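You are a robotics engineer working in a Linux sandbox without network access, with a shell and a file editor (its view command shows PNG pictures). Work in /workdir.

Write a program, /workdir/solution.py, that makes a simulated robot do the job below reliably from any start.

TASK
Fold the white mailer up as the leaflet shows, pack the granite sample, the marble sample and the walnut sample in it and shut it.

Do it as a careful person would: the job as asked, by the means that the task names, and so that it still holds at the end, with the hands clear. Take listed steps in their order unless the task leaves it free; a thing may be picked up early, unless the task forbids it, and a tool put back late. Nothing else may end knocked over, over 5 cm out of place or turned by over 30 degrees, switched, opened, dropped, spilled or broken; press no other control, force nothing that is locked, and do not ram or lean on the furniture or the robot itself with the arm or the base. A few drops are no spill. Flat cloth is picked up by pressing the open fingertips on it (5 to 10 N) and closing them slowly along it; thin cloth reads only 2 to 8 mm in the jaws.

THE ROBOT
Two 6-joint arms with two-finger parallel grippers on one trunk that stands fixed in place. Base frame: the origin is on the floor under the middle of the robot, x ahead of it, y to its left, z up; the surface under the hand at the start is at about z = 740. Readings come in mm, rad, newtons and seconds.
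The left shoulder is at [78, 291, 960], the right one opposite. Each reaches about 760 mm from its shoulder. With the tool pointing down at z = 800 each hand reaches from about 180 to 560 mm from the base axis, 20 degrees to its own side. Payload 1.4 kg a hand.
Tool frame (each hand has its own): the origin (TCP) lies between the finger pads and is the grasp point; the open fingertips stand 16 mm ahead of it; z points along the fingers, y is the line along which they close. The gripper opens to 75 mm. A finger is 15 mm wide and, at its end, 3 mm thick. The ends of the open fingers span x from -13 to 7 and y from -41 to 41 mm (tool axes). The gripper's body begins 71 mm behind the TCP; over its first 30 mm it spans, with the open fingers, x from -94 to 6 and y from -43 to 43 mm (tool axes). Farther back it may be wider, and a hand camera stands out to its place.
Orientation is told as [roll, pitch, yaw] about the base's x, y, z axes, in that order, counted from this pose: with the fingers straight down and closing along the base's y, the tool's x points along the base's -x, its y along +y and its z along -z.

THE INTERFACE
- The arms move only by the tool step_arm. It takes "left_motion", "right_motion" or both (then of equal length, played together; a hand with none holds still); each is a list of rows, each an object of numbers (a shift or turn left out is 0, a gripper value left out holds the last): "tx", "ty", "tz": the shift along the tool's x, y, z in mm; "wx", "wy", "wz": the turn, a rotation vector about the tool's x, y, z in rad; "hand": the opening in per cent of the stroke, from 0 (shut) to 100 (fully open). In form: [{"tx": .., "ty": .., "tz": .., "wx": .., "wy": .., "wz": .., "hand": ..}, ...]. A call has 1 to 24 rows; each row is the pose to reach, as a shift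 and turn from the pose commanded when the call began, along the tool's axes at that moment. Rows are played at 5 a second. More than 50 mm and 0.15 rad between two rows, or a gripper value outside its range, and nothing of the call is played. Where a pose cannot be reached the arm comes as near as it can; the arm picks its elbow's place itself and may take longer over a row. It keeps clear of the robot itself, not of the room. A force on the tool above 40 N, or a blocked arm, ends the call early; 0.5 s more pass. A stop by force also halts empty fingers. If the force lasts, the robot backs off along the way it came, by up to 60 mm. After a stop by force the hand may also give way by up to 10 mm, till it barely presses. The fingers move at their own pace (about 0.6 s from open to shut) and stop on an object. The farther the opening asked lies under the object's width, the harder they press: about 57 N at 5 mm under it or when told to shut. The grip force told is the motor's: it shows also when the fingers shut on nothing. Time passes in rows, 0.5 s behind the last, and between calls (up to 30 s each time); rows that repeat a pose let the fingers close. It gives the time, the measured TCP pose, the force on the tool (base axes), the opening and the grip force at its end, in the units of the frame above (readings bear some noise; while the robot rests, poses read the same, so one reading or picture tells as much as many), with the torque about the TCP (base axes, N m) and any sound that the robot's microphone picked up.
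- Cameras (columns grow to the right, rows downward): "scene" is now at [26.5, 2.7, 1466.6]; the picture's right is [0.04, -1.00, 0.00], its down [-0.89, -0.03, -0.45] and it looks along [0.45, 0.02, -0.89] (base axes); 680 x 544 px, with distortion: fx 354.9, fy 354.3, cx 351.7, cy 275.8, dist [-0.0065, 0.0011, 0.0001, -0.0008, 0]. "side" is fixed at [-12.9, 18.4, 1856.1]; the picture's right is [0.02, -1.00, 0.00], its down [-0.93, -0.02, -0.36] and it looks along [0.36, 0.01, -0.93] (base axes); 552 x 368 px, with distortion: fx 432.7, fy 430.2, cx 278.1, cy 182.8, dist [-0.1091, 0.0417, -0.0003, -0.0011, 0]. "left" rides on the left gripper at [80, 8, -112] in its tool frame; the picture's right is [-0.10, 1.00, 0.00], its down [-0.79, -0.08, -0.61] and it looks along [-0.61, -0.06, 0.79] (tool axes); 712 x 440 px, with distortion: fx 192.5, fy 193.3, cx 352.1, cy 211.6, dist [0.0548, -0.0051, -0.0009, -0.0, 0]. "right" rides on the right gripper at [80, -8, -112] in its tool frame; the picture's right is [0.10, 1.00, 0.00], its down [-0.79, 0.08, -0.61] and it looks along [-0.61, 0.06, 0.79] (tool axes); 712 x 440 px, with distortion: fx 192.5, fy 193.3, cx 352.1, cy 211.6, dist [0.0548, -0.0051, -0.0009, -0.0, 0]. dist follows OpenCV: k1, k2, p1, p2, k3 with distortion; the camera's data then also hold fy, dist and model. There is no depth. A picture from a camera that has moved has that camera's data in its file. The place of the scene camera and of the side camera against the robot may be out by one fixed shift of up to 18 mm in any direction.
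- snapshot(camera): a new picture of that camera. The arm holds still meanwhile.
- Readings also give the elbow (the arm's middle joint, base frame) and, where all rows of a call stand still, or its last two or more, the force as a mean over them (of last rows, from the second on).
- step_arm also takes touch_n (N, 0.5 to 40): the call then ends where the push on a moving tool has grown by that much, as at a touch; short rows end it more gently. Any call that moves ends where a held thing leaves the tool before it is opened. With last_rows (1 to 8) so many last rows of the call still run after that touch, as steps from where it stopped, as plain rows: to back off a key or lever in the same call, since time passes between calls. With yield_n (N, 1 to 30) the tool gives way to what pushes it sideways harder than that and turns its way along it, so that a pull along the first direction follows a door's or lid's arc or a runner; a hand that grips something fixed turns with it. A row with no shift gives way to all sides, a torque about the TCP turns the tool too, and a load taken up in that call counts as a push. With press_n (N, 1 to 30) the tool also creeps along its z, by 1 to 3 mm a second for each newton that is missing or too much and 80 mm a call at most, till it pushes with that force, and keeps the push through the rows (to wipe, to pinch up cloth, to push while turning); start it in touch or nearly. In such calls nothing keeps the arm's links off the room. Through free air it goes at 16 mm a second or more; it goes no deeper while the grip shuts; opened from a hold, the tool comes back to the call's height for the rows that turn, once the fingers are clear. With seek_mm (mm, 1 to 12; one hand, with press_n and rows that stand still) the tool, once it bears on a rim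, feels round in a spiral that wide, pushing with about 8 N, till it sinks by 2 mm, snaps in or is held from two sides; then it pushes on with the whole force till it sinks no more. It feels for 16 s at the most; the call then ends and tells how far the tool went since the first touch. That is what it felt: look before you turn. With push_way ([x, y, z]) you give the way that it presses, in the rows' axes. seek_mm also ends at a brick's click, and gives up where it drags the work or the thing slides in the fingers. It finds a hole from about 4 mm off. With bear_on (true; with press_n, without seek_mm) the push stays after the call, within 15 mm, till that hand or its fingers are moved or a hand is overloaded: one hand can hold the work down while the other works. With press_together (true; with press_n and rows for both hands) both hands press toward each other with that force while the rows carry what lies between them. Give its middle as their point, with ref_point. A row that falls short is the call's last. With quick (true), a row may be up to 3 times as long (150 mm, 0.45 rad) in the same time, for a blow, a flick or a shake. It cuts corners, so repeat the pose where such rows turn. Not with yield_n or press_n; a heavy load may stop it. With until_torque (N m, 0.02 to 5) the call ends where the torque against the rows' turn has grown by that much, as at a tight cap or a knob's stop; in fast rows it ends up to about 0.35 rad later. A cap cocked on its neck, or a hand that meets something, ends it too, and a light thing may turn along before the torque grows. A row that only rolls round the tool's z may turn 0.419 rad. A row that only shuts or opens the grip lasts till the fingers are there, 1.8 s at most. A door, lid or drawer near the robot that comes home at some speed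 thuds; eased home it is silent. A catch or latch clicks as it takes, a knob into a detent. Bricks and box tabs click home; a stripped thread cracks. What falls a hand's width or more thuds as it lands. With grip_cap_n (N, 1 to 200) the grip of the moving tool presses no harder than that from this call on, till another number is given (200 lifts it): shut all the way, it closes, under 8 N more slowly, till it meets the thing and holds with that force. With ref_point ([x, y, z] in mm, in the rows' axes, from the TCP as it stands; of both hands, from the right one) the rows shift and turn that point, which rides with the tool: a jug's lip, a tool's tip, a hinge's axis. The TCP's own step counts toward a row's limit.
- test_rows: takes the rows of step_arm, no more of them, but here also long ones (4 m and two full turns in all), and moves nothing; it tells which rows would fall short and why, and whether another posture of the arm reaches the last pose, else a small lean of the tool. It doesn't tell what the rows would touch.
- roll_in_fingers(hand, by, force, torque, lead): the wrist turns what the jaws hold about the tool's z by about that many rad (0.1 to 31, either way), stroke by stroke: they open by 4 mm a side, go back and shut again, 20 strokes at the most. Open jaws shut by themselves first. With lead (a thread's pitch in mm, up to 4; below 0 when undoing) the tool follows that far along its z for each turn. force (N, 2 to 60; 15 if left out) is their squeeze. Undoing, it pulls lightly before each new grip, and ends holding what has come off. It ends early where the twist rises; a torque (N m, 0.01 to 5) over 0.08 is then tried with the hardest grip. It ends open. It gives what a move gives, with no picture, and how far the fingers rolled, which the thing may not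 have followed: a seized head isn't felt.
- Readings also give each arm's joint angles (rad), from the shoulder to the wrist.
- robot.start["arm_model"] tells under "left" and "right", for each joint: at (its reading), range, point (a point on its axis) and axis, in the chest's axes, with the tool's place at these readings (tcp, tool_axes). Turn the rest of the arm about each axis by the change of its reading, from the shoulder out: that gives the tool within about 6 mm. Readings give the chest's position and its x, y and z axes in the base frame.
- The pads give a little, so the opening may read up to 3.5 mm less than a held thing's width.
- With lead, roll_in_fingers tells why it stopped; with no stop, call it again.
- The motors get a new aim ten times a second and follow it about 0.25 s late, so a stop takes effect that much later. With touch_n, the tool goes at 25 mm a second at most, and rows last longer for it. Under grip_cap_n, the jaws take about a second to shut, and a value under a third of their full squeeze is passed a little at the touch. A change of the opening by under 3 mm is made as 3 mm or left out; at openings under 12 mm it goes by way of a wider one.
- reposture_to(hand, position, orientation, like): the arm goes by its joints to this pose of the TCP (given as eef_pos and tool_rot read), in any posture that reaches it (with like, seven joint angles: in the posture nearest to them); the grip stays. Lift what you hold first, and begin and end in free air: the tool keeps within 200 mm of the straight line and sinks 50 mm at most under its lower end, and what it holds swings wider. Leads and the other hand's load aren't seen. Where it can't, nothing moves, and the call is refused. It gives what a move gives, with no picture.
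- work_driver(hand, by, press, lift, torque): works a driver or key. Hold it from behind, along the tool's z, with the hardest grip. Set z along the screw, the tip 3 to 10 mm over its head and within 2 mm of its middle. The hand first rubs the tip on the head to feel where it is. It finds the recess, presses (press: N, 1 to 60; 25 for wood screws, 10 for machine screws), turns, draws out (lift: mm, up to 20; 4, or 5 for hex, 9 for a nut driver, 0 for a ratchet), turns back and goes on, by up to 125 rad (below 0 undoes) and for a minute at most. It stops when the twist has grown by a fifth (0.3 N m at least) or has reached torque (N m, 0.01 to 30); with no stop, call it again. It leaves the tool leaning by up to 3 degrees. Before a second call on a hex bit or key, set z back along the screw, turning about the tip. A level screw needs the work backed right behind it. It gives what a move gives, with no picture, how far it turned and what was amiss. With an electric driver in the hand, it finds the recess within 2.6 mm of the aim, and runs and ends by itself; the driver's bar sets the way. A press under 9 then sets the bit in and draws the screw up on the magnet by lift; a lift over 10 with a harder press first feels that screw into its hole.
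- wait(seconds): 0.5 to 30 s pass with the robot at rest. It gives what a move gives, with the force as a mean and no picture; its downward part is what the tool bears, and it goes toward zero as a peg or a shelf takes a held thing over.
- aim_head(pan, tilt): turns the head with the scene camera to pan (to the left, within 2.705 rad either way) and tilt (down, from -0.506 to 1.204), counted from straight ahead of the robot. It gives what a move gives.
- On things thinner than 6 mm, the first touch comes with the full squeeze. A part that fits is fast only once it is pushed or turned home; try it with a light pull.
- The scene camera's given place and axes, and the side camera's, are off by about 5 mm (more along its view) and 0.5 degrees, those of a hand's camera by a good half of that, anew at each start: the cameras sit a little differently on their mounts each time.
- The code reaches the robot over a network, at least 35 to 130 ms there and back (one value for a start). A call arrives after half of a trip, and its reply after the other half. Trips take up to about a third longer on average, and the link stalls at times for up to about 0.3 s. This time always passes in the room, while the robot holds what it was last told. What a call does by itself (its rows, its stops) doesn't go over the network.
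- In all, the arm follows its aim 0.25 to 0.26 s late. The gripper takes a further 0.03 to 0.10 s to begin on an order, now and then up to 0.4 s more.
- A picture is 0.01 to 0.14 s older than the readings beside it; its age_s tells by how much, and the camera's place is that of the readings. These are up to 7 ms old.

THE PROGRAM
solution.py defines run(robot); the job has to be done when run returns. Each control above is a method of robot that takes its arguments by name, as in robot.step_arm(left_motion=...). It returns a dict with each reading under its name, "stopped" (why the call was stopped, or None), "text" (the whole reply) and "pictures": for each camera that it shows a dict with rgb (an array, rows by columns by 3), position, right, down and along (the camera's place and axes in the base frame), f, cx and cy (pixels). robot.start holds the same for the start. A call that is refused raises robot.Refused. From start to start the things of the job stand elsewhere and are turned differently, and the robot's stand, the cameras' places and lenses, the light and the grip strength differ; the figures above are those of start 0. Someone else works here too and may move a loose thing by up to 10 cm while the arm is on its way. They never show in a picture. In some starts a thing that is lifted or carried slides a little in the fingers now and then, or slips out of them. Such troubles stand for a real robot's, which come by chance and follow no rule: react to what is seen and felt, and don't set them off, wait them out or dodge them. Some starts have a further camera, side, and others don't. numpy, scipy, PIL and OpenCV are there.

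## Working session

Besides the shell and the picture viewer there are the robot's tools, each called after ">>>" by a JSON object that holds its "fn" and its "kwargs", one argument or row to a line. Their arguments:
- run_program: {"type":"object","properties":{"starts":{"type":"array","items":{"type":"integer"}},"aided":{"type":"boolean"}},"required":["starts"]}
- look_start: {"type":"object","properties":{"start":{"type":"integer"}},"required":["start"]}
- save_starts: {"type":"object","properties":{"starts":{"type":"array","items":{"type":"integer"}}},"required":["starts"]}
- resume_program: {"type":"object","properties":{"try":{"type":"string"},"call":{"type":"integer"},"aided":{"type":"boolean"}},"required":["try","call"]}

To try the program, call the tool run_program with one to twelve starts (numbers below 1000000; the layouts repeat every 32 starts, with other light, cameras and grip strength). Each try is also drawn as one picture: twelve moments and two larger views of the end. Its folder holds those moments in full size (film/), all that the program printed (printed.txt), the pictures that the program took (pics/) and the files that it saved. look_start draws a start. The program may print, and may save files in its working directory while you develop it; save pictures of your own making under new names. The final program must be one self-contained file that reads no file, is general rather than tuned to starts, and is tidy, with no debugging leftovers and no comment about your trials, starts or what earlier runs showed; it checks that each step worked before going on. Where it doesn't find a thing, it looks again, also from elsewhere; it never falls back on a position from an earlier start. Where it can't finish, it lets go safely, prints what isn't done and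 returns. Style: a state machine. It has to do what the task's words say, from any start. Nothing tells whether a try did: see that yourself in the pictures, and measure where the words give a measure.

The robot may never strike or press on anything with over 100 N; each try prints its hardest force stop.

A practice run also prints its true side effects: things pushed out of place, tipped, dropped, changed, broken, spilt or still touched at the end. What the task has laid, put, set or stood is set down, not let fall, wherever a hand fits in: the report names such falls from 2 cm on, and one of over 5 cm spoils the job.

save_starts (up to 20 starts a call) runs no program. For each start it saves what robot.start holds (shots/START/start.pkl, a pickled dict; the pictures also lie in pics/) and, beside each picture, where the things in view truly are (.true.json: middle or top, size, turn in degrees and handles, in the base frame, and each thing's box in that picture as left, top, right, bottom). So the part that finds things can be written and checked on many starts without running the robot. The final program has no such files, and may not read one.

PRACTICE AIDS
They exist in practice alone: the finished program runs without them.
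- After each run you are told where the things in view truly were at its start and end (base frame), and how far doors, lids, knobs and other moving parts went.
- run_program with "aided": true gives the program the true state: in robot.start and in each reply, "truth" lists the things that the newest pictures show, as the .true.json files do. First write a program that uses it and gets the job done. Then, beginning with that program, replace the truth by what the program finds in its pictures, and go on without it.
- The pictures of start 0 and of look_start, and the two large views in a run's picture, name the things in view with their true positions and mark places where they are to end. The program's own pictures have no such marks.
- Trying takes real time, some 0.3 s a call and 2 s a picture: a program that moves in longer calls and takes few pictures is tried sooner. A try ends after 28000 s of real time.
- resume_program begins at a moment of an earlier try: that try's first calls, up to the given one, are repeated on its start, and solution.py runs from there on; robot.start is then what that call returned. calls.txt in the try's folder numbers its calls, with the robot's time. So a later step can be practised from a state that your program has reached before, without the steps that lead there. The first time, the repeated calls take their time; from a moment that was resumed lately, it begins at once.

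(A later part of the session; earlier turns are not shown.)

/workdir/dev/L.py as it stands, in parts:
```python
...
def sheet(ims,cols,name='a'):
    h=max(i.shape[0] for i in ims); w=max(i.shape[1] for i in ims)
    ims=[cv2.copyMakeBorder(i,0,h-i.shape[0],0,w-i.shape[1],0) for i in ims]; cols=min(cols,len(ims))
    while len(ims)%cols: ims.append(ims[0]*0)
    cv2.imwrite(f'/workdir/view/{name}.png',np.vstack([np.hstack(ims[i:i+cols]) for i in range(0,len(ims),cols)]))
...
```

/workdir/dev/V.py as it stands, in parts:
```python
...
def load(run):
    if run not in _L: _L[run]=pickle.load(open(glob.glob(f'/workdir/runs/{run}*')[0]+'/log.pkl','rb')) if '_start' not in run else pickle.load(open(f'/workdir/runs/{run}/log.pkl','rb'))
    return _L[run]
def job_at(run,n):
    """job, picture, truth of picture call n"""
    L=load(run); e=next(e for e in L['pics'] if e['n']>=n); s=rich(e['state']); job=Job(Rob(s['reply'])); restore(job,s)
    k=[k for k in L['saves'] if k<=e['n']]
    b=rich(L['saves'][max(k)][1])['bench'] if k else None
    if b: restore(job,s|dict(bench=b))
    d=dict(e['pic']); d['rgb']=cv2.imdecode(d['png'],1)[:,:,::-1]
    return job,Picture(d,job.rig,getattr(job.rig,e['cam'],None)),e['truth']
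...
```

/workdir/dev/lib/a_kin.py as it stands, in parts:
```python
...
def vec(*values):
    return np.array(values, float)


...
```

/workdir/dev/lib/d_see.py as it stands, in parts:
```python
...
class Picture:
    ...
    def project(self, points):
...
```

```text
truly, at the end (base frame, mm): white mailer middle [381.0, -4.0, 741.0], turned -90.0 degrees; granite sample middle [386.0, 49.0, 752.0], turned -91.0 degrees; white mailer inside top [385.0, -4.0, 743.0], turned -90.0 degrees; walnut sample middle [384.0, -54.0, 752.0], turned -89.0 degrees; white mailer left wall top middle [381.0, 101.0, 804.0], turned to 94.8 degrees (shut 90.0, open 0.0); white mailer right wall top middle [381.0, -110.0, 805.0], turned to 89.1 degrees (shut 90.0, open 0.0); white mailer left outer wall middle [381.0, 104.0, 773.0], turned to 89.6 degrees (shut 90.0, open 0.0); white mailer left back ear middle [414.0, 101.0, 771.0], turned to 89.6 degrees (shut 90.0, open 0.0); white mailer left inner wall middle [381.0, 97.0, 773.0], turned to 85.4 degrees (shut 90.0, open 0.0); white mailer left lid wing middle [381.0, 89.0, 779.0], turned to 97.7 degrees (shut 90.0, open 0.0); white mailer left front ear middle [346.0, 101.0, 772.0], turned to 89.5 degrees (shut 90.0, open 0.0); white mailer right outer wall middle [381.0, -113.0, 773.0], turned to 89.6 degrees (shut 90.0, open 0.0); white mailer right back ear middle [414.0, -110.0, 771.0], turned to 89.6 degrees (shut 90.0, open 0.0); white mailer right inner wall middle [381.0, -106.0, 774.0], turned to 90.3 degrees (shut 90.0, open 0.0); white mailer right lid wing middle [381.0, -99.0, 779.0], turned to 96.8 degrees (shut 90.0, open 0.0); white mailer lid middle [381.0, -4.0, 802.0], turned to 91.3 degrees (shut 90.0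, open 0.0)
truly, parts that move: white mailer front wall turns from 90 (shut) to 0 (open) degrees: 0 at the start, 0 to 160.6 on the way, 89.4 at the end; white mailer left front ear turns from 90 (shut) to 0 (open) degrees: -0 at the start, -76.7 to 157.1 on the way, 89.5 at the end; white mailer left lid wing turns from 90 (shut) to 0 (open) degrees: 0 at the start, -0.6 to 164.8 on the way, 97.7 at the end; white mailer left outer wall turns from 90 (shut) to 0 (open) degrees: 0 at the start, -0.1 to 90.5 on the way, 89.6 at the end; white mailer left back ear turns from 90 (shut) to 0 (open) degrees: 0 at the start, -48.1 to 160.6 on the way, 89.6 at the end; white mailer left wall top turns from 90 (shut) to 0 (open) degrees: 0 at the start, 0 to 94.9 on the way, 94.8 at the end; white mailer left inner wall turns from 90 (shut) to 0 (open) degrees: 0 at the start, -1.3 to 110.6 on the way, 85.4 at the end; white mailer back wall turns from 90 (shut) to 0 (open) degrees: -0 at the start, -0 to 153.2 on the way, 90.9 at the end
pack granite: a move ended early: stopped in row 14 (left hand): the held thing left the tool; the commanded pose is now the measured one
end None {'find samples': 1, 'bring mailer': 1, 'pack granite': 1, 'press lid': 1}

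start 71: the program ran to its end; ended at 1468 s after 933 calls; force stops 0; side effects: none; picture: runs/085_start71/film.png
truly, at the start (base frame, mm): white mailer middle [419.0, -106.0, 741.0], turned -94.0 degrees; granite sample middle [469.0, 372.0, 749.0], turned 48.0 degrees; white mailer inside top [423.0, -106.0, 743.0], turned -94.0 degrees; marble sample middle [417.0, 262.0, 749.0], turned -72.0 degrees; walnut sample middle [344.0, -436.0, 749.0], turned 119.0 degrees; white mailer left front ear middle [336.0, 32.0, 741.0], turned to -0.0 degrees (shut 90.0, open 0.0); white mailer front wall middle [326.0, -100.0, 741.0], turned to 0.0 degrees (shut 90.0, open 0.0); white mailer left inner wall middle [432.0, 103.0, 741.0], turned to 0.0 degrees (shut 90.0, open 0.0); white mailer right front ear middle [319.0, -232.0, 741.0], turned to -0.0 degrees (shut 90.0, open 0.0); white mailer left wall top middle [430.0, 69.0, 741.0], turned to 0.0 degrees (shut 90.0, open 0.0); white mailer left outer wall middle [428.0, 34.0, 741.0], turned to 0.0 degrees (shut 90.0, open 0.0); white mailer right outer wall middle [410.0, -246.0, 741.0], turned to 0.0 degrees (shut 90.0, open 0.0); white mailer right wall top middle [407.0, -280.0, 741.0], turned to 0.0 degrees (shut 90.0, open 0.0); white mailer right inner wall middle [405.0, -315.0, 741.0], turned to 0.0 degrees (shut 90.0, open 0.0); white mailer left back ear middle [519.0, 20.0, 741.0], turned to 0.0 degrees (shut 90.0, open 0.0); white mailer back wall middle [512.0, -112.0, 741.0], turned to -0.0 degrees (shut 90.0, open 0.0)
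truly, at the end (base frame, mm): white mailer middle [374.0, -17.0, 741.0], turned -91.0 degrees; granite sample middle [469.0, 372.0, 749.0], turned 48.0 degrees; white mailer inside top [378.0, -17.0, 743.0], turned -91.0 degrees; marble sample middle [418.0, 260.0, 749.0], turned -71.0 degrees; walnut sample middle [344.0, -436.0, 749.0], turned 119.0 degrees; white mailer right inner wall middle [370.0, -226.0, 742.0], turned to -0.0 degrees (shut 90.0, open 0.0); white mailer right lid wing middle [420.0, -136.0, 865.0], turned to 28.4 degrees (shut 90.0, open 0.0); white mailer left inner wall middle [378.0, 192.0, 742.0], turned to -0.0 degrees (shut 90.0, open 0.0); white mailer right wall top middle [371.0, -192.0, 742.0], turned to 0.0 degrees (shut 90.0, open 0.0); white mailer left lid wing middle [436.0, 102.0, 865.0], turned to 0.1 degrees (shut 90.0, open 0.0); white mailer left wall top middle [377.0, 158.0, 742.0], turned to 0.0 degrees (shut 90.0, open 0.0); white mailer right front ear middle [338.0, -120.0, 772.0], turned to 92.2 degrees (shut 90.0, open 0.0); white mailer left front ear middle [342.0, 87.0, 772.0], turned to 92.4 degrees (shut 90.0, open 0.0); white mailer right outer wall middle [372.0, -157.0, 742.0], turned to 0.0 degrees (shut 90.0, open 0.0); white mailer left outer wall middle [377.0, 123.0, 742.0], turned to 0.0 degrees (shut 90.0, open 0.0); white mailer right back ear middle [406.0, -121.0, 772.0], turned to 93.7 degrees (shut 90.0, open 0.0)
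truly, parts that move: white mailer left front ear turns from 90 (shut) to 0 (open) degrees: -0 at the start, -75.5 to 157.1 on the way, 92.4 at the end; white mailer front wall turns from 90 (shut) to 0 (open) degrees: 0 at the start, 0 to 160.2 on the way, 89.5 at the end; white mailer left inner wall turns from 90 (shut) to 0 (open) degrees: 0 at the start, 0 to 0 on the way, -0 at the end; white mailer right front ear turns from 90 (shut) to 0 (open) degrees: -0 at the start, -75.5 to 156.7 on the way, 92.2 at the end; white mailer left wall top turns from 90 (shut) to 0 (open) degrees: 0 at the start, 0 to 0.8 on the way, 0 at the end; white mailer left outer wall turns from 90 (shut) to 0 (open) degrees: 0 at the start, -0.1 to 2.2 on the way, 0 at the end; white mailer right outer wall turns from 90 (shut) to 0 (open) degrees: 0 at the start, 0 to 0.1 on the way, 0 at the end; white mailer right wall top turns from 90 (shut) to 0 (open) degrees: 0 at the start, 0 to 0 on the way, 0 at the end
clear bench: the marble sample is not where it was
clear bench: the marble sample is not where it was
clear bench: the marble sample is not where it was
clear bench: the marble sample is not where it was
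clear bench: the marble sample is not where it was
clear bench: the marble sample is not where it was
clear bench: the marble sample is not where it was
clear bench: the marble sample is not where it was
clear bench: the marble sample is not where it was
clear bench: the marble sample is not where it was
clear bench: the marble sample is not where it was
left side: the side wall slipped off the finger
left side: the side wall slipped off the finger
left side: the side wall slipped off the finger
left side: the side wall slipped off the finger
left side: the side wall slipped off the finger
end square walls {'find samples': 11, 'clear bench': 10, 'square walls': 4, 'left side': 4}

start 75: the program ran to its end; ended at 1121 s after 609 calls; force stops 1, the hardest at 40 N; side effects: none; picture: runs/085_start75/film.png
truly, at the start (base frame, mm): white mailer middle [365.0, -86.0, 741.0], turned -127.0 degrees; granite sample middle [447.0, 230.0, 749.0], turned 75.0 degrees; white mailer inside top [368.0, -88.0, 743.0], turned -127.0 degrees; marble sample middle [284.0, 285.0, 749.0], turned 163.0 degrees; walnut sample middle [288.0, -410.0, 749.0], turned -149.0 degrees; white mailer left front ear middle [372.0, 75.0, 741.0], turned to -0.0 degrees (shut 90.0, open 0.0); white mailer front wall middle [291.0, -29.0, 741.0], turned to 0.0 degrees (shut 90.0, open 0.0); white mailer right outer wall middle [281.0, -197.0, 741.0], turned to 0.0 degrees (shut 90.0, open 0.0); white mailer left outer wall middle [450.0, 26.0, 741.0], turned to 0.0 degrees (shut 90.0, open 0.0); white mailer left wall top middle [471.0, 54.0, 741.0], turned to 0.0 degrees (shut 90.0, open 0.0); white mailer right wall top middle [259.0, -225.0, 741.0], turned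 to 0.0 degrees (shut 90.0, open 0.0); white mailer right front ear middle [212.0, -136.0, 741.0], turned to -0.0 degrees (shut 90.0, open 0.0); white mailer left inner wall middle [492.0, 81.0, 741.0], turned to 0.0 degrees (shut 90.0, open 0.0); white mailer right back ear middle [358.0, -247.0, 741.0], turned to 0.0 degrees (shut 90.0, open 0.0); white mailer right inner wall middle [239.0, -252.0, 741.0], turned to 0.0 degrees (shut 90.0, open 0.0); white mailer back wall middle [439.0, -142.0, 741.0], turned to -0.0 degrees (shut 90.0, open 0.0)
truly, at the end (base frame, mm): white mailer middle [384.0, -33.0, 741.0], turned -90.0 degrees; granite sample middle [386.0, 17.0, 752.0], turned 90.0 degrees; white mailer inside top [388.0, -33.0, 743.0], turned -90.0 degrees; marble sample middle [389.0, -32.0, 752.0], turned 90.0 degrees; walnut sample middle [389.0, -86.0, 752.0], turned -90.0 degrees; white mailer right wall top middle [384.0, -139.0, 805.0], turned to 90.3 degrees (shut 90.0, open 0.0); white mailer left wall top middle [385.0, 72.0, 804.0], turned to 92.8 degrees (shut 90.0, open 0.0); white mailer right outer wall middle [384.0, -142.0, 773.0], turned to 89.6 degrees (shut 90.0, open 0.0); white mailer left outer wall middle [385.0, 75.0, 773.0], turned to 89.6 degrees (shut 90.0, open 0.0); white mailer right back ear middle [417.0, -139.0, 771.0], turned to 89.6 degrees (shut 90.0, open 0.0); white mailer left back ear middle [418.0, 72.0, 771.0], turned to 89.6 degrees (shut 90.0, open 0.0); white mailer right inner wall middle [384.0, -135.0, 773.0], turned to 89.0 degrees (shut 90.0, open 0.0); white mailer left inner wall middle [385.0, 68.0, 773.0], turned to 86.5 degrees (shut 90.0, open 0.0); white mailer right lid wing middle [384.0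, -128.0, 779.0], turned to 96.1 degrees (shut 90.0, open 0.0); white mailer left lid wing middle [385.0, 61.0, 779.0], turned to 96.2 degrees (shut 90.0, open 0.0); white mailer right front ear middle [350.0, -138.0, 772.0], turned to 89.5 degrees (shut 90.0, open 0.0)
truly, parts that move: white mailer left front ear turns from 90 (shut) to 0 (open) degrees: -0 at the start, -75.9 to 157.7 on the way, 89.6 at the end; white mailer front wall turns from 90 (shut) to 0 (open) degrees: 0 at the start, 0 to 160.3 on the way, 89.2 at the end; white mailer right outer wall turns from 90 (shut) to 0 (open) degrees: 0 at the start, 0 to 90.4 on the way, 89.6 at the end; white mailer left outer wall turns from 90 (shut) to 0 (open) degrees: 0 at the start, -0.1 to 90.5 on the way, 89.6 at the end; white mailer left wall top turns from 90 (shut) to 0 (open) degrees: 0 at the start, 0 to 99 on the way, 92.8 at the end; white mailer right wall top turns from 90 (shut) to 0 (open) degrees: 0 at the start, 0 to 99.1 on the way, 90.3 at the end; white mailer right front ear turns from 90 (shut) to 0 (open) degrees: -0 at the start, -75.9 to 158.4 on the way, 89.5 at the end; white mailer left inner wall turns from 90 (shut) to 0 (open) degrees: 0 at the start, -1.2 to 110.1 on the way, 86.5 at the end
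end None {'clear bench': 1}

start 77: the program ran to its end; ended at 1201 s after 635 calls; force stops 0; side effects: none; picture: runs/085_start77/film.png
truly, at the start (base frame, mm): white mailer middle [489.0, -65.0, 741.0], turned 21.0 degrees; granite sample middle [431.0, 466.0, 749.0], turned -141.0 degrees; white mailer inside top [487.0, -62.0, 743.0], turned 21.0 degrees; marble sample middle [555.0, 349.0, 749.0], turned -99.0 degrees; walnut sample middle [565.0, -255.0, 749.0], turned -162.0 degrees; white mailer left front ear middle [397.0, -198.0, 741.0], turned to -0.0 degrees (shut 90.0, open 0.0); white mailer left inner wall middle [293.0, -139.0, 741.0], turned to 0.0 degrees (shut 90.0, open 0.0); white mailer left wall top middle [325.0, -127.0, 741.0], turned to 0.0 degrees (shut 90.0, open 0.0); white mailer tuck flap middle [392.0, 189.0, 741.0], turned to -0.0 degrees (shut 90.0, open 0.0); white mailer left outer wall middle [358.0, -115.0, 741.0], turned to 0.0 degrees (shut 90.0, open 0.0)
truly, at the end (base frame, mm): white mailer middle [386.0, -11.0, 741.0], turned -89.0 degrees; granite sample middle [384.0, 43.0, 752.0], turned -89.0 degrees; white mailer inside top [390.0, -11.0, 743.0], turned -89.0 degrees; marble sample middle [390.0, -6.0, 752.0], turned -88.0 degrees; walnut sample middle [387.0, -60.0, 752.0], turned -89.0 degrees; white mailer left wall top middle [383.0, 94.0, 805.0], turned to 86.9 degrees (shut 90.0, open 0.0); white mailer right wall top middle [388.0, -117.0, 804.0], turned to 92.8 degrees (shut 90.0, open 0.0); white mailer left outer wall middle [383.0, 97.0, 773.0], turned to 89.6 degrees (shut 90.0, open 0.0); white mailer right outer wall middle [388.0, -120.0, 773.0], turned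 to 89.6 degrees (shut 90.0, open 0.0); white mailer left back ear middle [417.0, 94.0, 771.0], turned to 89.6 degrees (shut 90.0, open 0.0); white mailer left inner wall middle [383.0, 90.0, 774.0], turned to 92.4 degrees (shut 90.0, open 0.0); white mailer right inner wall middle [388.0, -113.0, 773.0], turned to 86.6 degrees (shut 90.0, open 0.0); white mailer left lid wing middle [384.0, 84.0, 779.0], turned to 93.5 degrees (shut 90.0, open 0.0); white mailer right back ear middle [421.0, -116.0, 771.0], turned to 89.6 degrees (shut 90.0, open 0.0); white mailer right lid wing middle [388.0, -106.0, 779.0], turned to 95.5 degrees (shut 90.0, open 0.0); white mailer right front ear middle [354.0, -117.0, 772.0], turned to 89.5 degrees (shut 90.0, open 0.0)
truly, parts that move: white mailer left front ear turns from 90 (shut) to 0 (open) degrees: -0 at the start, -75.1 to 157.5 on the way, 89.5 at the end; white mailer left inner wall turns from 90 (shut) to 0 (open) degrees: 0 at the start, 0 to 109.7 on the way, 92.4 at the end; white mailer left wall top turns from 90 (shut) to 0 (open) degrees: 0 at the start, 0 to 98.2 on the way, 86.9 at the end; white mailer tuck flap turns from 90 (shut) to 0 (open) degrees: -0 at the start, -0.7 to 118.9 on the way, 88.3 at the end; white mailer left outer wall turns from 90 (shut) to 0 (open) degrees: 0 at the start, -0.1 to 90.4 on the way, 89.6 at the end; white mailer left lid wing turns from 90 (shut) to 0 (open) degrees: 0 at the start, 0 to 158.1 on the way, 93.5 at the end; white mailer lid turns from 90 (shut) to 0 (open) degrees: -0 at the start, -22.1 to 91.3 on the way, 91.3 at the end; white mailer left back ear turns from 90 (shut) to 0 (open) degrees: 0 at the start, -51.4 to 159.4 on the way, 89.6 at the end
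end None {'place mailer': 1}

start 81: the program ran to its end; ended at 1164 s after 625 calls; force stops 0; side effects: none; picture: runs/085_start81/film.png
truly, at the start (base frame, mm): white mailer middle [480.0, -118.0, 741.0], turned -108.0 degrees; granite sample middle [357.0, 155.0, 749.0], turned 115.0 degrees; white mailer inside top [483.0, -119.0, 743.0], turned -108.0 degrees; marble sample middle [491.0, 263.0, 749.0], turned -4.0 degrees; walnut sample middle [480.0, -427.0, 749.0], turned -82.0 degrees; white mailer right front ear middle [352.0, -216.0, 741.0], turned to -0.0 degrees (shut 90.0, open 0.0); white mailer right outer wall middle [437.0, -251.0, 741.0], turned to 0.0 degrees (shut 90.0, open 0.0); white mailer right wall top middle [427.0, -284.0, 741.0], turned to 0.0 degrees (shut 90.0, open 0.0); white mailer right inner wall middle [416.0, -317.0, 741.0], turned to 0.0 degrees (shut 90.0, open 0.0); white mailer left front ear middle [432.0, 36.0, 741.0], turned to -0.0 degrees (shut 90.0, open 0.0); white mailer front wall middle [391.0, -89.0, 741.0], turned to 0.0 degrees (shut 90.0, open 0.0); white mailer right back ear middle [527.0, -272.0, 741.0], turned to 0.0 degrees (shut 90.0, open 0.0); white mailer left wall top middle [533.0, 49.0, 741.0], turned to 0.0 degrees (shut 90.0, open 0.0); white mailer left outer wall middle [522.0, 16.0, 741.0], turned to 0.0 degrees (shut 90.0, open 0.0); white mailer left inner wall middle [543.0, 82.0, 741.0], turned to 0.0 degrees (shut 90.0, open 0.0); white mailer back wall middle [568.0, -146.0, 741.0], turned to -0.0 degrees (shut 90.0, open 0.0)
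truly, at the end (base frame, mm): white mailer middle [379.0, -33.0, 741.0], turned -93.0 degrees; granite sample middle [381.0, 16.0, 752.0], turned 89.0 degrees; white mailer inside top [383.0, -33.0, 743.0], turned -93.0 degrees; marble sample middle [382.0, -32.0, 752.0], turned 86.0 degrees; walnut sample middle [380.0, -86.0, 752.0], turned -95.0 degrees; white mailer right wall top middle [374.0, -138.0, 804.0], turned to 92.8 degrees (shut 90.0, open 0.0); white mailer left wall top middle [384.0, 72.0, 804.0], turned to 93.3 degrees (shut 90.0, open 0.0); white mailer right outer wall middle [373.0, -141.0, 773.0], turned to 89.6 degrees (shut 90.0, open 0.0); white mailer right back ear middle [407.0, -139.0, 771.0], turned to 89.6 degrees (shut 90.0, open 0.0); white mailer right inner wall middle [374.0, -134.0, 773.0], turned to 86.6 degrees (shut 90.0, open 0.0); white mailer left outer wall middle [384.0, 76.0, 773.0], turned to 89.6 degrees (shut 90.0, open 0.0); white mailer right lid wing middle [375.0, -127.0, 779.0], turned to 95.5 degrees (shut 90.0, open 0.0); white mailer left back ear middle [417.0, 71.0, 771.0], turned to 89.6 degrees (shut 90.0, open 0.0); white mailer right front ear middle [339.0, -136.0, 772.0], turned to 89.5 degrees (shut 90.0, open 0.0); white mailer left inner wall middle [384.0, 69.0, 773.0], turned to 86.0 degrees (shut 90.0, open 0.0); white mailer left lid wing middle [384.0, 62.0, 779.0], turned to 95.1 degrees (shut 90.0, open 0.0)
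truly, parts that move: white mailer right front ear turns from 90 (shut) to 0 (open) degrees: -0 at the start, -74.1 to 158.4 on the way, 89.5 at the end; white mailer right outer wall turns from 90 (shut) to 0 (open) degrees: 0 at the start, -0.1 to 90.4 on the way, 89.6 at the end; white mailer right wall top turns from 90 (shut) to 0 (open) degrees: 0 at the start, 0 to 99.1 on the way, 92.8 at the end; white mailer right inner wall turns from 90 (shut) to 0 (open) degrees: 0 at the start, -0.1 to 108.4 on the way, 86.6 at the end; white mailer left front ear turns from 90 (shut) to 0 (open) degrees: -0 at the start, -74.1 to 157.2 on the way, 89.5 at the end; white mailer front wall turns from 90 (shut) to 0 (open) degrees: 0 at the start, 0 to 159.7 on the way, 89.4 at the end; white mailer right back ear turns from 90 (shut) to 0 (open) degrees: 0 at the start, -54.6 to 156.4 on the way, 89.6 at the end; white mailer left wall top turns from 90 (shut) to 0 (open) degrees: 0 at the start, 0 to 99 on the way, 93.3 at the end
end None {'clear bench': 1}
```

```bash
cd /workdir; cut -c1-230 runs/085_start71/log.txt | head -48; echo ...;  grep -n -A14 ">>> left side  " runs/085_start71/log.txt | cut -c1-200
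```

```text
[0] >>> survey  t=0 real=0
[3]    track 1 share 0.98 moved 7.0 [ 433.9 -105.7  -93.5]
[4]    = [ 433.8 -105.5  -93.4]/[ 419. -106.  -94.] 
[4] >>> calibrate  t=6 real=10
[29]    = [ 428.2 -100.4  -93.3]/[ 419. -106.  -94.] 
[29] >>> map bench  t=40 real=44
[35]    track 3 share 0.73 moved 2.2 [ 429.8 -102.4  -93.3]
[35]    = [ 429.8 -102.4  -93.3]/[ 419. -106.  -94.] 
[35] >>> find samples  t=43 real=50
[43]    = [ 428.4 -101.   -93.3]/[ 419. -106.  -94.]  gra=[477. 375. 140.]/[469. 372. 749. 138.] mar=[ 421. -309.    0.]/[417. 262. 749.  18.] wal=[ 356. -436.   32.]/[ 344. -436.  749.   29.]
[43] >>> clear bench  t=51 real=69
[45]    locate marble [ 385. -273.   88.] 0.34 [417. 262. 749.  18.]
[45]    TROUBLE <run_path>.Trouble: the marble sample is not where it was ['draw_sample 1873', 'approach 1847']
[61]    = [ 428.2 -101.2  -93.3]/[ 419. -106.  -94.]  gra=[477. 375. 140.]/[469. 372. 749. 138.] mar=?/[417. 262. 749.  18.] wal=[ 356. -436.   32.]/[ 344. -436.  749.   29.]
[61] >>> find samples 1 t=68 real=84
[69]    = [ 428.1 -100.8  -93.3]/[ 419. -106.  -94.]  gra=[477. 375. 140.]/[469. 372. 749. 138.] mar=[444. 111.   0.]/[417. 262. 749.  18.] wal=[ 356. -436.   32.]/[ 344. -436.  749.   29.]
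[69] >>> clear bench 1 t=71 real=93
[71]    locate marble [428. 131.  24.] 0.35 [417. 262. 749.  18.]
[71]    TROUBLE <run_path>.Trouble: the marble sample is not where it was ['draw_sample 1873', 'approach 1847']
[87]    = [ 428.3 -100.5  -93.3]/[ 419. -106.  -94.]  gra=[477. 375. 140.]/[469. 372. 749. 138.] mar=?/[417. 262. 749.  18.] wal=[ 356. -436.   32.]/[ 344. -436.  749.   29.]
[87] >>> find samples 2 t=93 real=109
[95]    = [ 428.1 -101.1  -93.3]/[ 419. -106.  -94.]  gra=[477. 375. 140.]/[469. 372. 749. 138.] mar=[ 421. -311.    0.]/[417. 262. 749.  18.] wal=[ 356. -436.   32.]/[ 344. -436.  749.   29.]
[95] >>> clear bench 2 t=100 real=119
[97]    locate marble [ 385. -275.   88.] 0.39 [417. 262. 749.  18.]
[99]    locate marble [ 399. -241.  176.] 0.43 [417. 262. 749.  18.]
[101]    locate marble [ 435. -205.  136.] 0.09 [417. 262. 749.  18.]
[101]    TROUBLE <run_path>.Trouble: the marble sample is not where it was ['draw_sample 1873', 'approach 1847']
[117]    = [ 428.  -101.7  -93.4]/[ 419. -106.  -94.]  gra=[477. 375. 140.]/[469. 372. 749. 138.] mar=?/[417. 262. 749.  18.] wal=[ 356. -436.   32.]/[ 344. -436.  749.   29.]
[117] >>> find samples 3 t=120 real=136
[125]    = [ 427.9 -101.6  -93.4]/[ 419. -106.  -94.]  gra=[477. 375. 140.]/[469. 372. 749. 138.] mar=[445. 110.   0.]/[417. 262. 749.  18.] wal=[ 356. -436.   32.]/[ 344. -436.  749.   29.]
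[125] >>> clear bench 3 t=124 real=144
[127]    locate marble [457.  74.  92.] 0.29 [417. 262. 749.  18.]
[127]    TROUBLE <run_path>.Trouble: the marble sample is not where it was ['draw_sample 1873', 'approach 1847']
[143]    = [ 428.2 -100.3  -93.3]/[ 419. -106.  -94.]  gra=[477. 375. 140.]/[469. 372. 749. 138.] mar=?/[417. 262. 749.  18.] wal=[ 356. -436.   32.]/[ 344. -436.  749.   29.]
[143] >>> find samples 4 t=144 real=159
[151]    = [ 428.2 -101.2  -93.4]/[ 419. -106.  -94.]  gra=[477. 375. 140.]/[469. 372. 749. 138.] mar=[ 421. -311.  176.]/[417. 262. 749.  18.] wal=[ 356. -436.   32.]/[ 344. -436.  749.   29.]
[151] >>> clear bench 4 t=151 real=169
[153]    locate marble [ 385. -275.   88.] 0.40 [417. 262. 749.  18.]
[155]    locate marble [ 399. -239.  176.] 0.44 [417. 262. 749.  18.]
[157]    locate marble [ 435. -203.   76.] 0.15 [417. 262. 749.  18.]
[157]    TROUBLE <run_path>.Trouble: the marble sample is not where it was ['draw_sample 1873', 'approach 1847']
[173]    = [ 428.1 -101.8  -93.4]/[ 419. -106.  -94.]  gra=[477. 375. 140.]/[469. 372. 749. 138.] mar=?/[417. 262. 749.  18.] wal=[ 356. -436.   32.]/[ 344. -436.  749.   29.]
[173] >>> find samples 5 t=172 real=185
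[181]    = [ 428.  -101.7  -93.4]/[ 419. -106.  -94.]  gra=[477. 375. 140.]/[469. 372. 749. 138.] mar=[446. 111.   0.]/[417. 262. 749.  18.] wal=[ 356. -436.   32.]/[ 344. -436.  749.   29.]
[181] >>> clear bench 5 t=175 real=193
[183]    locate marble [482.  75.  64.] 0.06 [417. 262. 749.  18.]
[183]    TROUBLE <run_path>.Trouble: the marble sample is not where it was ['draw_sample 1873', 'approach 1847']
[199]    = [ 428.2 -100.4  -93.3]/[ 419. -106.  -94.]  gra=[477. 375. 140.]/[469. 372. 749. 138.] mar=?/[417. 262. 749.  18.] wal=[ 356. -436.   32.]/[ 344. -436.  749.   29.]
...
101:[598] >>> left side  t=852 real=964
102-[629]    TROUBLE <run_path>.Trouble: the side wall slipped off the finger ['roll_side 1442', 'raise_flat_side 1386']
103-[646]    = [385.1 -12.5 -90. ]/[377. -17. -90.] front=89/92 back=90/91 lfe=97/92 lbe=97/94 rfe=98/92 rbe=99/94 rw=24/28 
104-[646] >>> square walls 1 t=929 real=1060
105-[669]    = [385.1 -12.3 -89.9]/[377. -17. -90.] front=92/89 back=91/90 lfe=97/92 lbe=97/94 rfe=98/92 rbe=98/94 rw=23/28 
106-[669] >>> left side 1 t=987 real=1118
107-[700]    TROUBLE <run_path>.Trouble: the side wall slipped off the finger ['roll_side 1442', 'raise_flat_side 1386']
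108-[717]    = [384.2 -13.  -90.3]/[376. -17. -90.] front=89/92 back=90/91 lfe=97/92 lbe=97/94 rfe=98/92 rbe=98/94 rw=24/28 
109-[717] >>> square walls 2 t=1064 real=1220
110-[740]    = [384.4 -12.6 -90.2]/[376. -17. -90.] front=92/89 back=92/90 lfe=97/92 lbe=97/94 rfe=98/92 rbe=98/94 rw=24/28 
111-[740] >>> left side 2 t=1121 real=1275
112-[772]    TROUBLE <run_path>.Trouble: the side wall slipped off the finger ['roll_side 1442', 'raise_flat_side 1386']
113-[789]    track 3 share 0.89 moved 4.1 [382.9 -13.3 -90.6]
114-[789]    = [382.9 -13.3 -90.6]/[375. -17. -91.] front=89/92 back=92/91 lfe=97/92 lbe=97/94 rfe=98/92 rbe=99/94 rw=27/28 
115-[789] >>> square walls 3 t=1199 real=1379
```

```bash
cd /workdir/dev; sed -n 175,360p lib/g_carry.py; sed -n 45,125p lib/e_bench.py
```

```text
    slide(job.rig, arm, way)
    job.mailer.pose[:2] += (line[-1] - line[0])[:2]


def move_mailer(job, again):
    """Moves the mailer along its route, as far as the hands can go without letting go."""
    find_ways, follow = (shoving_ways, shove_blank) if job.fold("front") < 45 else (leading_ways, lead_box)
    route = plan_route(job)
    while not (ways := find_ways(job, route)) and len(route) > 3:
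        route = route[:len(route) * 3 // 4]
    if ways:
        job.rig.swing(*[(arm, lifted(way[0], 55)) for arm, way in ways.items()])
        job.confirm()
        follow(job, ways)
        job.mailer = route[-1]
    elif job.fold("front") < 45:
        tug_mailer(job)
    else:
        raise Trouble("the mailer is out of reach")
    job.stand_back()


# ---------------------------------------------------------------- samples

# Areas (X from, to, Y from, to, in the mailer's axes) where the hands work close over the bench.
WORK_AREAS = (-300, 300, -150, 110), (-190, 190, 110, 320), (0, 290, 170, 310)
SLOTS = -51, 0, 51


def arm_for(job, sample):
    return job.rig.left if sample.p[1] > job.mailer.pose[1] else job.rig.right


def sample_grip(sample, end, grip, height=0.0):
    """The fingers across a sample, leaning toward one end of it, where the camera is."""
    along = end * vec(cosd(sample.yaw), sind(sample.yaw), 0)
    return Step(sample.p + along * 8 + EZ * (8 + height), tool_axes(-along * sind(25) - EZ * cosd(25), along), grip)


def end_to_grip(arm, sample):
    """The end from which the arm can take the sample, or None."""
    ends = [end for end in (1, -1)
            if all(arm.reaches(sample_grip(sample, end, 0, height), 0.15) for height in (0, 50))]
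    return max(ends, key=lambda end: joint_room(arm.solve(sample_grip(sample, end, 0))), default=None)


def free_room(job, route, points):
    """How far points on the bench are from the mailer's route and from where the hands will work."""
    room = cdist(points[:, :2], np.vstack([outline(place) for place in route[::3] + route[-1:]])[:, :2]).min(1) - 15
    for station in (job.station, choose_station(job.bench, flat=False)):
        X, Y, _ = station.local(points).T
        for left, right, near, far in WORK_AREAS:
            room = np.minimum(room, np.maximum.reduce([left - X, X - right, near - Y, Y - far]))
    return room


def samples_in_the_way(job):
    route = plan_route(job)
    return [kind for kind, sample in job.samples.items()
            if free_room(job, route, sample.p + SAMPLE_CORNERS @ turn(EZ, sample.yaw).T).min() < 0]


def parking_place(job, kind, route):
    """A free place, well within reach, that the sample can be drawn to in a straight line; and how good it is."""
    sample, bench = job.samples[kind], job.bench
    arm = arm_for(job, sample)
    places = table_grid(np.arange(350, 600, 10.0), np.arange(200, 471, 10.0) * arm.side).reshape(-1, 3)
    ways = sample.p + (places - sample.p) * np.linspace(0.15, 1, 10)[:, None, None]
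    others = vec(job.mailer.origin, *[other.p for name, other in job.samples.items() if name != kind])
    reach = np.linalg.norm(places - arm.base, axis=1)
    lacks = [60 - free_room(job, route, places), 70 - bench.room(ways).min(0), bench.front + 60 - places[:, 0],
             105 - cdist(places, others).min(1), reach - 450,
             75 - cdist(ways.reshape(-1, 3), others).min(1).reshape(10, -1).min(0),
             45 - cdist(ways.reshape(-1, 3), outline(job.mailer)).min(1).reshape(10, -1).min(0)]
    cost = np.maximum(lacks, 0).sum(0) + np.linalg.norm(places - sample.p, axis=1) / 20
    return places[cost.argmin()], cost.min()


def approach(job, arm, kind, hover):
    """Brings the hand over a sample, and looks at it from there till it lies where it is thought to."""
    for look in range(4):
        before = job.samples[kind]
        job.rig.swing((arm, hover(before)))
        sample, sure = locate_sample([job.rig.picture(arm)], job.mailer, kind, before.p, 36)
        if sure < 0.35:
            break
        job.samples[kind] = sample
        if look and np.linalg.norm(sample.p - before.p) < 5 and abs(wrap(2 * (sample.yaw - before.yaw))) < 20:
            return sample
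    del job.samples[kind]
    raise Trouble(f"the {kind} sample is not where it was")


def drawing_way(arm, start, end):
    """The steps of shut fingertips that draw a sample by its top from one place to another; or None."""
    line = np.linspace(start, end, math.ceil(np.linalg.norm(end - start) / 8) + 2) + 19 * EZ
    for roll in (0, 45, -45, 90, -90, 110, -110, 20, -20, 70, -70):
        upright = [Step(p, tool_axes(-EZ, turn(EZ, roll) @ (arm.base - p))) for p in line]
        way = [arm.leaned(step, 55) for step in driven(upright)]
        free = [step._replace(push=np.zeros(3)) for step in way]
        if all(arm.reaches(step, 0.03) for step in way + [free[0], lifted(free[0], 55), lifted(free[-1], 55)]):
            return free
    return None


def draw_sample(job, kind, place):
    """Draws a sample to a place by its middle, or by its leading end. The camera keeps out from over the platform."""
    arm = arm_for(job, job.samples[kind])

    def way_from(sample, least_x=0.0):
        axes, start = turn(EZ, sample.yaw), vec(max(sample.p[0], least_x), *sample.p[1:])
        lead = axes @ np.clip(40 * unit(place - sample.p) @ axes, (-27, -9, 0), (27, 9, 0))
        if way := drawing_way(arm, start, place) or drawing_way(arm, start + lead, place + lead):
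            return way
        raise Trouble(f"the {kind} sample is out of reach")

    way = way_from(approach(job, arm, kind, lambda seen: lifted(way_from(seen, 260)[0], 55)))
    job.rig.swing((arm, lifted(way[0], 55)))
    slide(job.rig, arm, way)
    job.samples[kind], sure = locate_sample([job.rig.picture(arm)], job.mailer, kind, place, 50)
    if sure < 0.35:
        del job.samples[kind]


def clear_bench(job, again):
    """Draws one of the samples out of the way."""
    route = plan_route(job)
    choices = {kind: parking_place(job, kind, route) for kind in samples_in_the_way(job)}
    kind = min(choices, key=lambda name: choices[name][1])
    draw_sample(job, kind, choices[kind][0])
    job.stand_back()


def pack_sample(job, kind, again):
    """Sets a sample down in its third of the box; one that can't be gripped where it lies is drawn nearer first."""
    rig, arm = job.rig, arm_for(job, job.samples[kind])
    end = end_to_grip(arm, job.samples[kind])
    if end is None:
        draw_sample(job, kind, parking_place(job, kind, [job.mailer])[0])
        return job.stand_back()
    camera = sample_grip(job.samples[kind], end, 0).R[:, 0]
    slot = max(SLOTS, key=lambda X: min([50] + [abs(X - place[0]) for place in job.packed.values()]))
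    feeling = {} if all(place[0] in SLOTS for place in job.packed.values()) else {"touch_n": 14}

    def taking(sample, grip, height=0.0):
        return sample_grip(sample, np.sign(camera @ turn(EZ, sample.yaw) @ EX), grip, height)

    def setting(X, Y, grip, height=0.0):
        return sample_grip(Sample(job.mailer.at(X, Y, 3), job.mailer.pose[2] + 90), -1, grip, height)

    sample = approach(job, arm, kind, lambda seen: taking(seen, 75, 50))
    rig.move((arm, taking(sample, 68, 18)), speed=12)
    rig.settle(arm)
    rig.move((arm, taking(sample, 68)), speed=6)
    rig.settle(arm)
    rig.move((arm, [taking(sample, 0)] * 5), grip_cap_n=200)
    del job.samples[kind]
    if not 39 < arm.gap < 48:
        raise Trouble(f"the {kind} sample is not in the fingers")
    rig.carrying, beside = True, -220 * arm.side
    rig.move((arm, taking(sample, 0, 42)), speed=12)
    rig.swing((arm, setting(beside, -15, 0, 42)))
    rig.move((arm, [setting(beside, -15, 0, 85), setting(slot, -10, 0, 85)]), speed=18)
    job.confirm()
    rig.move((arm, [setting(slot, 4, 0, 70), setting(slot, 4, 0, 26)]), speed=12)
    rig.settle(arm)
    rig.move((arm, [setting(slot, 4, 0), setting(slot, 4, 0)._replace(push=-4 * EZ)]), speed=4, **feeling)
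    if not 39 < arm.gap < 48:
        raise Trouble(f"the {kind} sample has left the fingers")
    rig.carrying = False
    rig.move((arm, [arm.aim._replace(grip=52, push=np.zeros(3))] * 3
              + [setting(slot, 4, 52, 25), setting(slot, -10, 52, 80)]), speed=10)
    if locate_sample([rig.picture(arm), rig.picture()], job.mailer, kind, job.mailer.at(slot, 4, 3), 20)[1] > 0.25:
        job.packed[kind] = vec(slot, 4, 3)
    rig.move((arm, setting(beside, -15, 52, 90)))
    job.stand_back()
        self.distances = cv2.distanceTransform(1 - other, cv2.DIST_L2, 5) * CELL

    def room(self, points):
        cells = np.clip((points[..., :2] - [MAP_X[0], MAP_Y[0]]) / CELL + 0.5, 0, vec(*self.distances.shape) - 1)
        return self.distances[cells[..., 0].astype(int), cells[..., 1].astype(int)]


# A sample's middle, on the surface that it lies on, and the way (degrees) of its long side.
Sample = namedtuple("Sample", "p yaw")


def sample_looks(picture, mailer, grid, kind):
    """How much each point of a grid looks like that sample, how much like any thing, and whether it is seen."""
    dark, blue, green = tints(picture, mailer, grid)
    if kind == "marble":
        own = ramp(green, 0.12, 0.19)
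    elif kind == "walnut":
        own = ramp(blue / 3 - green, 0.02, 0.05) * ramp(dark, -0.1, 0.15) * ramp(blue, 0.42, 0.3)
    else:
        grain = cv2.GaussianBlur(np.abs(picture.bright - cv2.medianBlur(picture.bright, 5)), (0, 0), 1.5)
        own = ramp(picture.from_above(grain, grid), 0.008, 0.03) * ramp(blue, 0.08, 0.18) * ramp(green, 0.22, 0.16)
    thing = np.maximum(own, ramp(blue, 0.12, 0.24) * ~covered(picture, mailer, grid, 1))
    steep = np.linalg.norm(grid - picture.place, axis=-1) < 2.2 * (picture.place[2] - TABLE)
    return own, thing, (steep & picture.shows(grid) & ~covered(picture, mailer, grid, 0, 1)).astype(np.float32)


def sample_shape(picture, sample, cell, size):
    """The sample as a picture shows it, in a square grid at half its height."""
    corners = SAMPLE_CORNERS @ turn(EZ, sample.yaw).T + sample.p
    rays = corners - picture.place
    flat = picture.place + rays * ((sample.p[2] + 9 - picture.place[2]) / rays[:, 2:]) - sample.p
    shape = np.zeros((size, size), np.uint8)
    outline = cv2.convexHull(((flat[:, 1::-1] / cell + size // 2) * 16).astype(np.int32))
    return cv2.fillConvexPoly(shape, outline, 1, shift=4).astype(np.float32)


def locate_sample(pictures, mailer, kind, near, reach=30):
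    """The sample of that kind within reach of a place, and how sure that is (0 to 1)."""
    cell, half = 2.0, 32
    offsets = np.arange(-half - reach // 2, half + reach // 2 + 1) * cell
    grid = table_grid(near[0] + offsets, near[1] + offsets, near[2] + 9)
    looks = [sample_looks(picture, mailer, grid, kind) for picture in pictures]
    best = -np.inf, None, 0.0
    for yaw in range(0, 180, 4):
        score = own_sum = seen_sum = 0
        for picture, (own, thing, seen) in zip(pictures, looks):
            shape = sample_shape(picture, Sample(near, yaw), cell, 2 * half + 1)
            rim = cv2.dilate(shape, np.ones((9, 9))) - shape
            score += cv2.matchTemplate((own / 2 + thing - 0.45) * seen, shape - rim, cv2.TM_CCORR)
            own_sum += cv2.matchTemplate(own * seen, shape - rim, cv2.TM_CCORR) / shape.sum()
            seen_sum += cv2.matchTemplate(seen, shape, cv2.TM_CCORR) / shape.sum()
        i, j = np.unravel_index(score.argmax(), score.shape)
        if score[i, j] > best[0]:
            found = Sample(vec(*grid[i + half, j + half, :2], near[2]), yaw)
            best = score[i, j], found, own_sum[i, j] / max(seen_sum[i, j], 0.8)
    return best[1:]


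def search_sample(pictures, mailer, bench, kind, slack):
    """The sample of that kind, wherever on the bench the pictures show it, or None."""
    grid = table_grid(MAP_X, MAP_Y, TABLE + 9)
    total, count = 0, 0
    for picture in pictures:
        own, _, seen = sample_looks(picture, mailer, grid, kind)
        total, count = total + own * seen, count + seen
    own = total / np.maximum(count, 1)
    score = cv2.GaussianBlur(own, (0, 0), 3) - cv2.GaussianBlur(own, (0, 0), 9)
    beyond = grid[..., 0] - bench.front
    score *= (beyond > 15 - 40 * (bench.front < 210)) & (beyond < 600) & (np.abs(grid[..., 1]) < 560)
    score *= bench.room(grid) > 0
    tried = []
    for _ in range(3):
        i, j = np.unravel_index(score.argmax(), score.shape)
        tried.append(locate_sample(pictures, mailer, kind, vec(MAP_X[i], MAP_Y[j], TABLE)))
        score *= np.linalg.norm(grid - grid[i, j], axis=-1) > 50
    sample, sure = max(tried, key=lambda pair: pair[1])
    return sample if sure + slack > (0.56 if kind == "granite" else 0.42) else None
```

```bash
cd /workdir/dev; sed -n 72,84p ../runs/085_start71/log.txt | cut -c1-200; sed -n 1,44p lib/e_bench.py; python3 -c "
exec(open('V.py').read())
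L=load('085_start71'); print([(e['n'],e['cam']) for e in L['pics'] if 35<e['n']<70 or 600<e['n']<630])
ims=[]
for n in (37,38,63,64):
    job,p,T=job_at('085_start71',n); im=p.rgb[:,:,::-1].copy()
    c=p.project(vec(417,262,749)).astype(int); cv2.circle(im,tuple(map(int,c)),30,(0,0,255),1); ims.append(im)
sheet(ims,2)
"
```

```text
[289]    TROUBLE <run_path>.Trouble: the marble sample is not where it was ['draw_sample 1873', 'approach 1847']
[305]    = [ 428.1 -100.8  -93.3]/[ 419. -106.  -94.] rt=3/0  gra=[477. 375. 140.]/[469. 372. 749. 138.] mar=?/[417. 262. 749.  18.] wal=[ 356. -436.   32.]/[ 344. -436.  749.   29.]
[305] >>> find samples 10 t=298 real=304
[313]    = [ 428.  -101.1  -93.3]/[ 419. -106.  -94.] rt=4/0  gra=[477. 375. 140.]/[469. 372. 749. 138.] mar=[ 403. -308.    0.]/[417. 262. 749.  18.] wal=[ 356. -436.   32.]/[ 344. -436.  749.   29.]
[313] >>> clear bench 10 t=305 real=313
[315]    locate marble [ 383. -272.   88.] 0.37 [417. 262. 749.  18.]
[317]    locate marble [ 347. -236.  176.] 0.34 [417. 262. 749.  18.]
[317]    TROUBLE <run_path>.Trouble: the marble sample is not where it was ['draw_sample 1873', 'approach 1847']
[333]    = [ 428.  -101.4  -93.4]/[ 419. -106.  -94.] rt=4/0  gra=[477. 375. 140.]/[469. 372. 749. 138.] mar=?/[417. 262. 749.  18.] wal=[ 356. -436.   32.]/[ 344. -436.  749.   29.]
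[333] >>> find samples 11 t=324 real=329
[341]    = [ 428.  -101.5  -93.4]/[ 419. -106.  -94.] rt=4/0  gra=[477. 375. 140.]/[469. 372. 749. 138.] mar=[446. 111.   0.]/[417. 262. 749.  18.] wal=[ 356. -436.   32.]/[ 344. -436.  749.   29.]
[341] >>> bring mailer  t=327 real=337
[355]    track 3 share 0.85 moved 3.1 [384.5  -9.3 -90.3]


# ---------------------------------------------------------------- the bench and the samples

SAMPLES = "granite", "marble", "walnut"
SAMPLE_CORNERS = vec(*[(x, y, z) for x in (-40, 40) for y in (-22, 22) for z in (0, 18)])
CELL = 5.0
MAP_X, MAP_Y = np.arange(50, 1000, CELL), np.arange(-750, 750, CELL)


def ramp(values, low, high):
    return np.clip((values - low) / (high - low), 0, 1).astype(np.float32)


def covered(picture, mailer, grid, margin, within=np.inf):
    """Which points of a grid are in line with the mailer (or, within 1, behind it), with a margin of so many cells."""
    depth = card_depth(mailer.frames(), picture.place, grid.reshape(-1, 3)).min(0).reshape(grid.shape[:2])
    return cv2.dilate((depth < within).astype(np.uint8), np.ones((2 * margin + 1,) * 2)) > 0


def tints(picture, mailer, grid):
    """How much darker, bluer and greener than the bench's wood a picture is at the points of a grid."""
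    middle = table_grid(np.arange(320, 620, 12.0), np.arange(-480, 480, 12.0))
    bare = picture.shows(middle) & ~covered(picture, mailer, middle, 1)
    colours = picture.from_above(picture.logs, middle)[bare if bare.sum() > 20 else ...].reshape(-1, 3)
    blueness = colours[:, 2] - colours[:, 0]
    wood = np.median(colours[blueness < np.percentile(blueness, 15) + 0.17], axis=0)
    red, green, blue = np.moveaxis(picture.from_above(picture.logs, grid) - wood, -1, 0)
    return -green, blue - red, green - red


class Bench:
    """The bench's front edge, and how far each place on it is from the leaflet and from its other edges."""

    def __init__(self, picture, mailer):
        grid = table_grid(MAP_X, MAP_Y)
        dark, blue, _ = tints(picture, mailer, grid)
        seen = picture.shows(grid) & ~covered(picture, mailer, grid, 3)
        wood = (blue < 0.16) & (dark < 0.55)
        middle = seen & (np.abs(grid[..., 1]) < 450)
        share = (middle & wood & (dark < 0.4)).sum(1) / np.maximum(middle.sum(1), 1)
        self.front = MAP_X[np.argmax(np.cumsum((0.5 - share) * (MAP_X < 420)))] + CELL / 2
        other = (seen & ~wood & (grid[..., 0] > self.front + 10)).astype(np.uint8)
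        other = cv2.morphologyEx(cv2.medianBlur(other, 3), cv2.MORPH_OPEN, np.ones((13, 13)))
[(37, 'scene'), (38, 'left'), (39, 'right'), (41, 'scene'), (42, 'left'), (43, 'right'), (45, 'right'), (59, 'scene'), (60, 'left'), (61, 'right'), (63, 'scene'), (64, 'left'), (65, 'right'), (67, 'scene'), (68, 'left'), (69, 'right'), (604, 'scene'), (605, 'left'), (616, 'scene'), (617, 'left'), (628, 'scene'), (629, 'left')]
```

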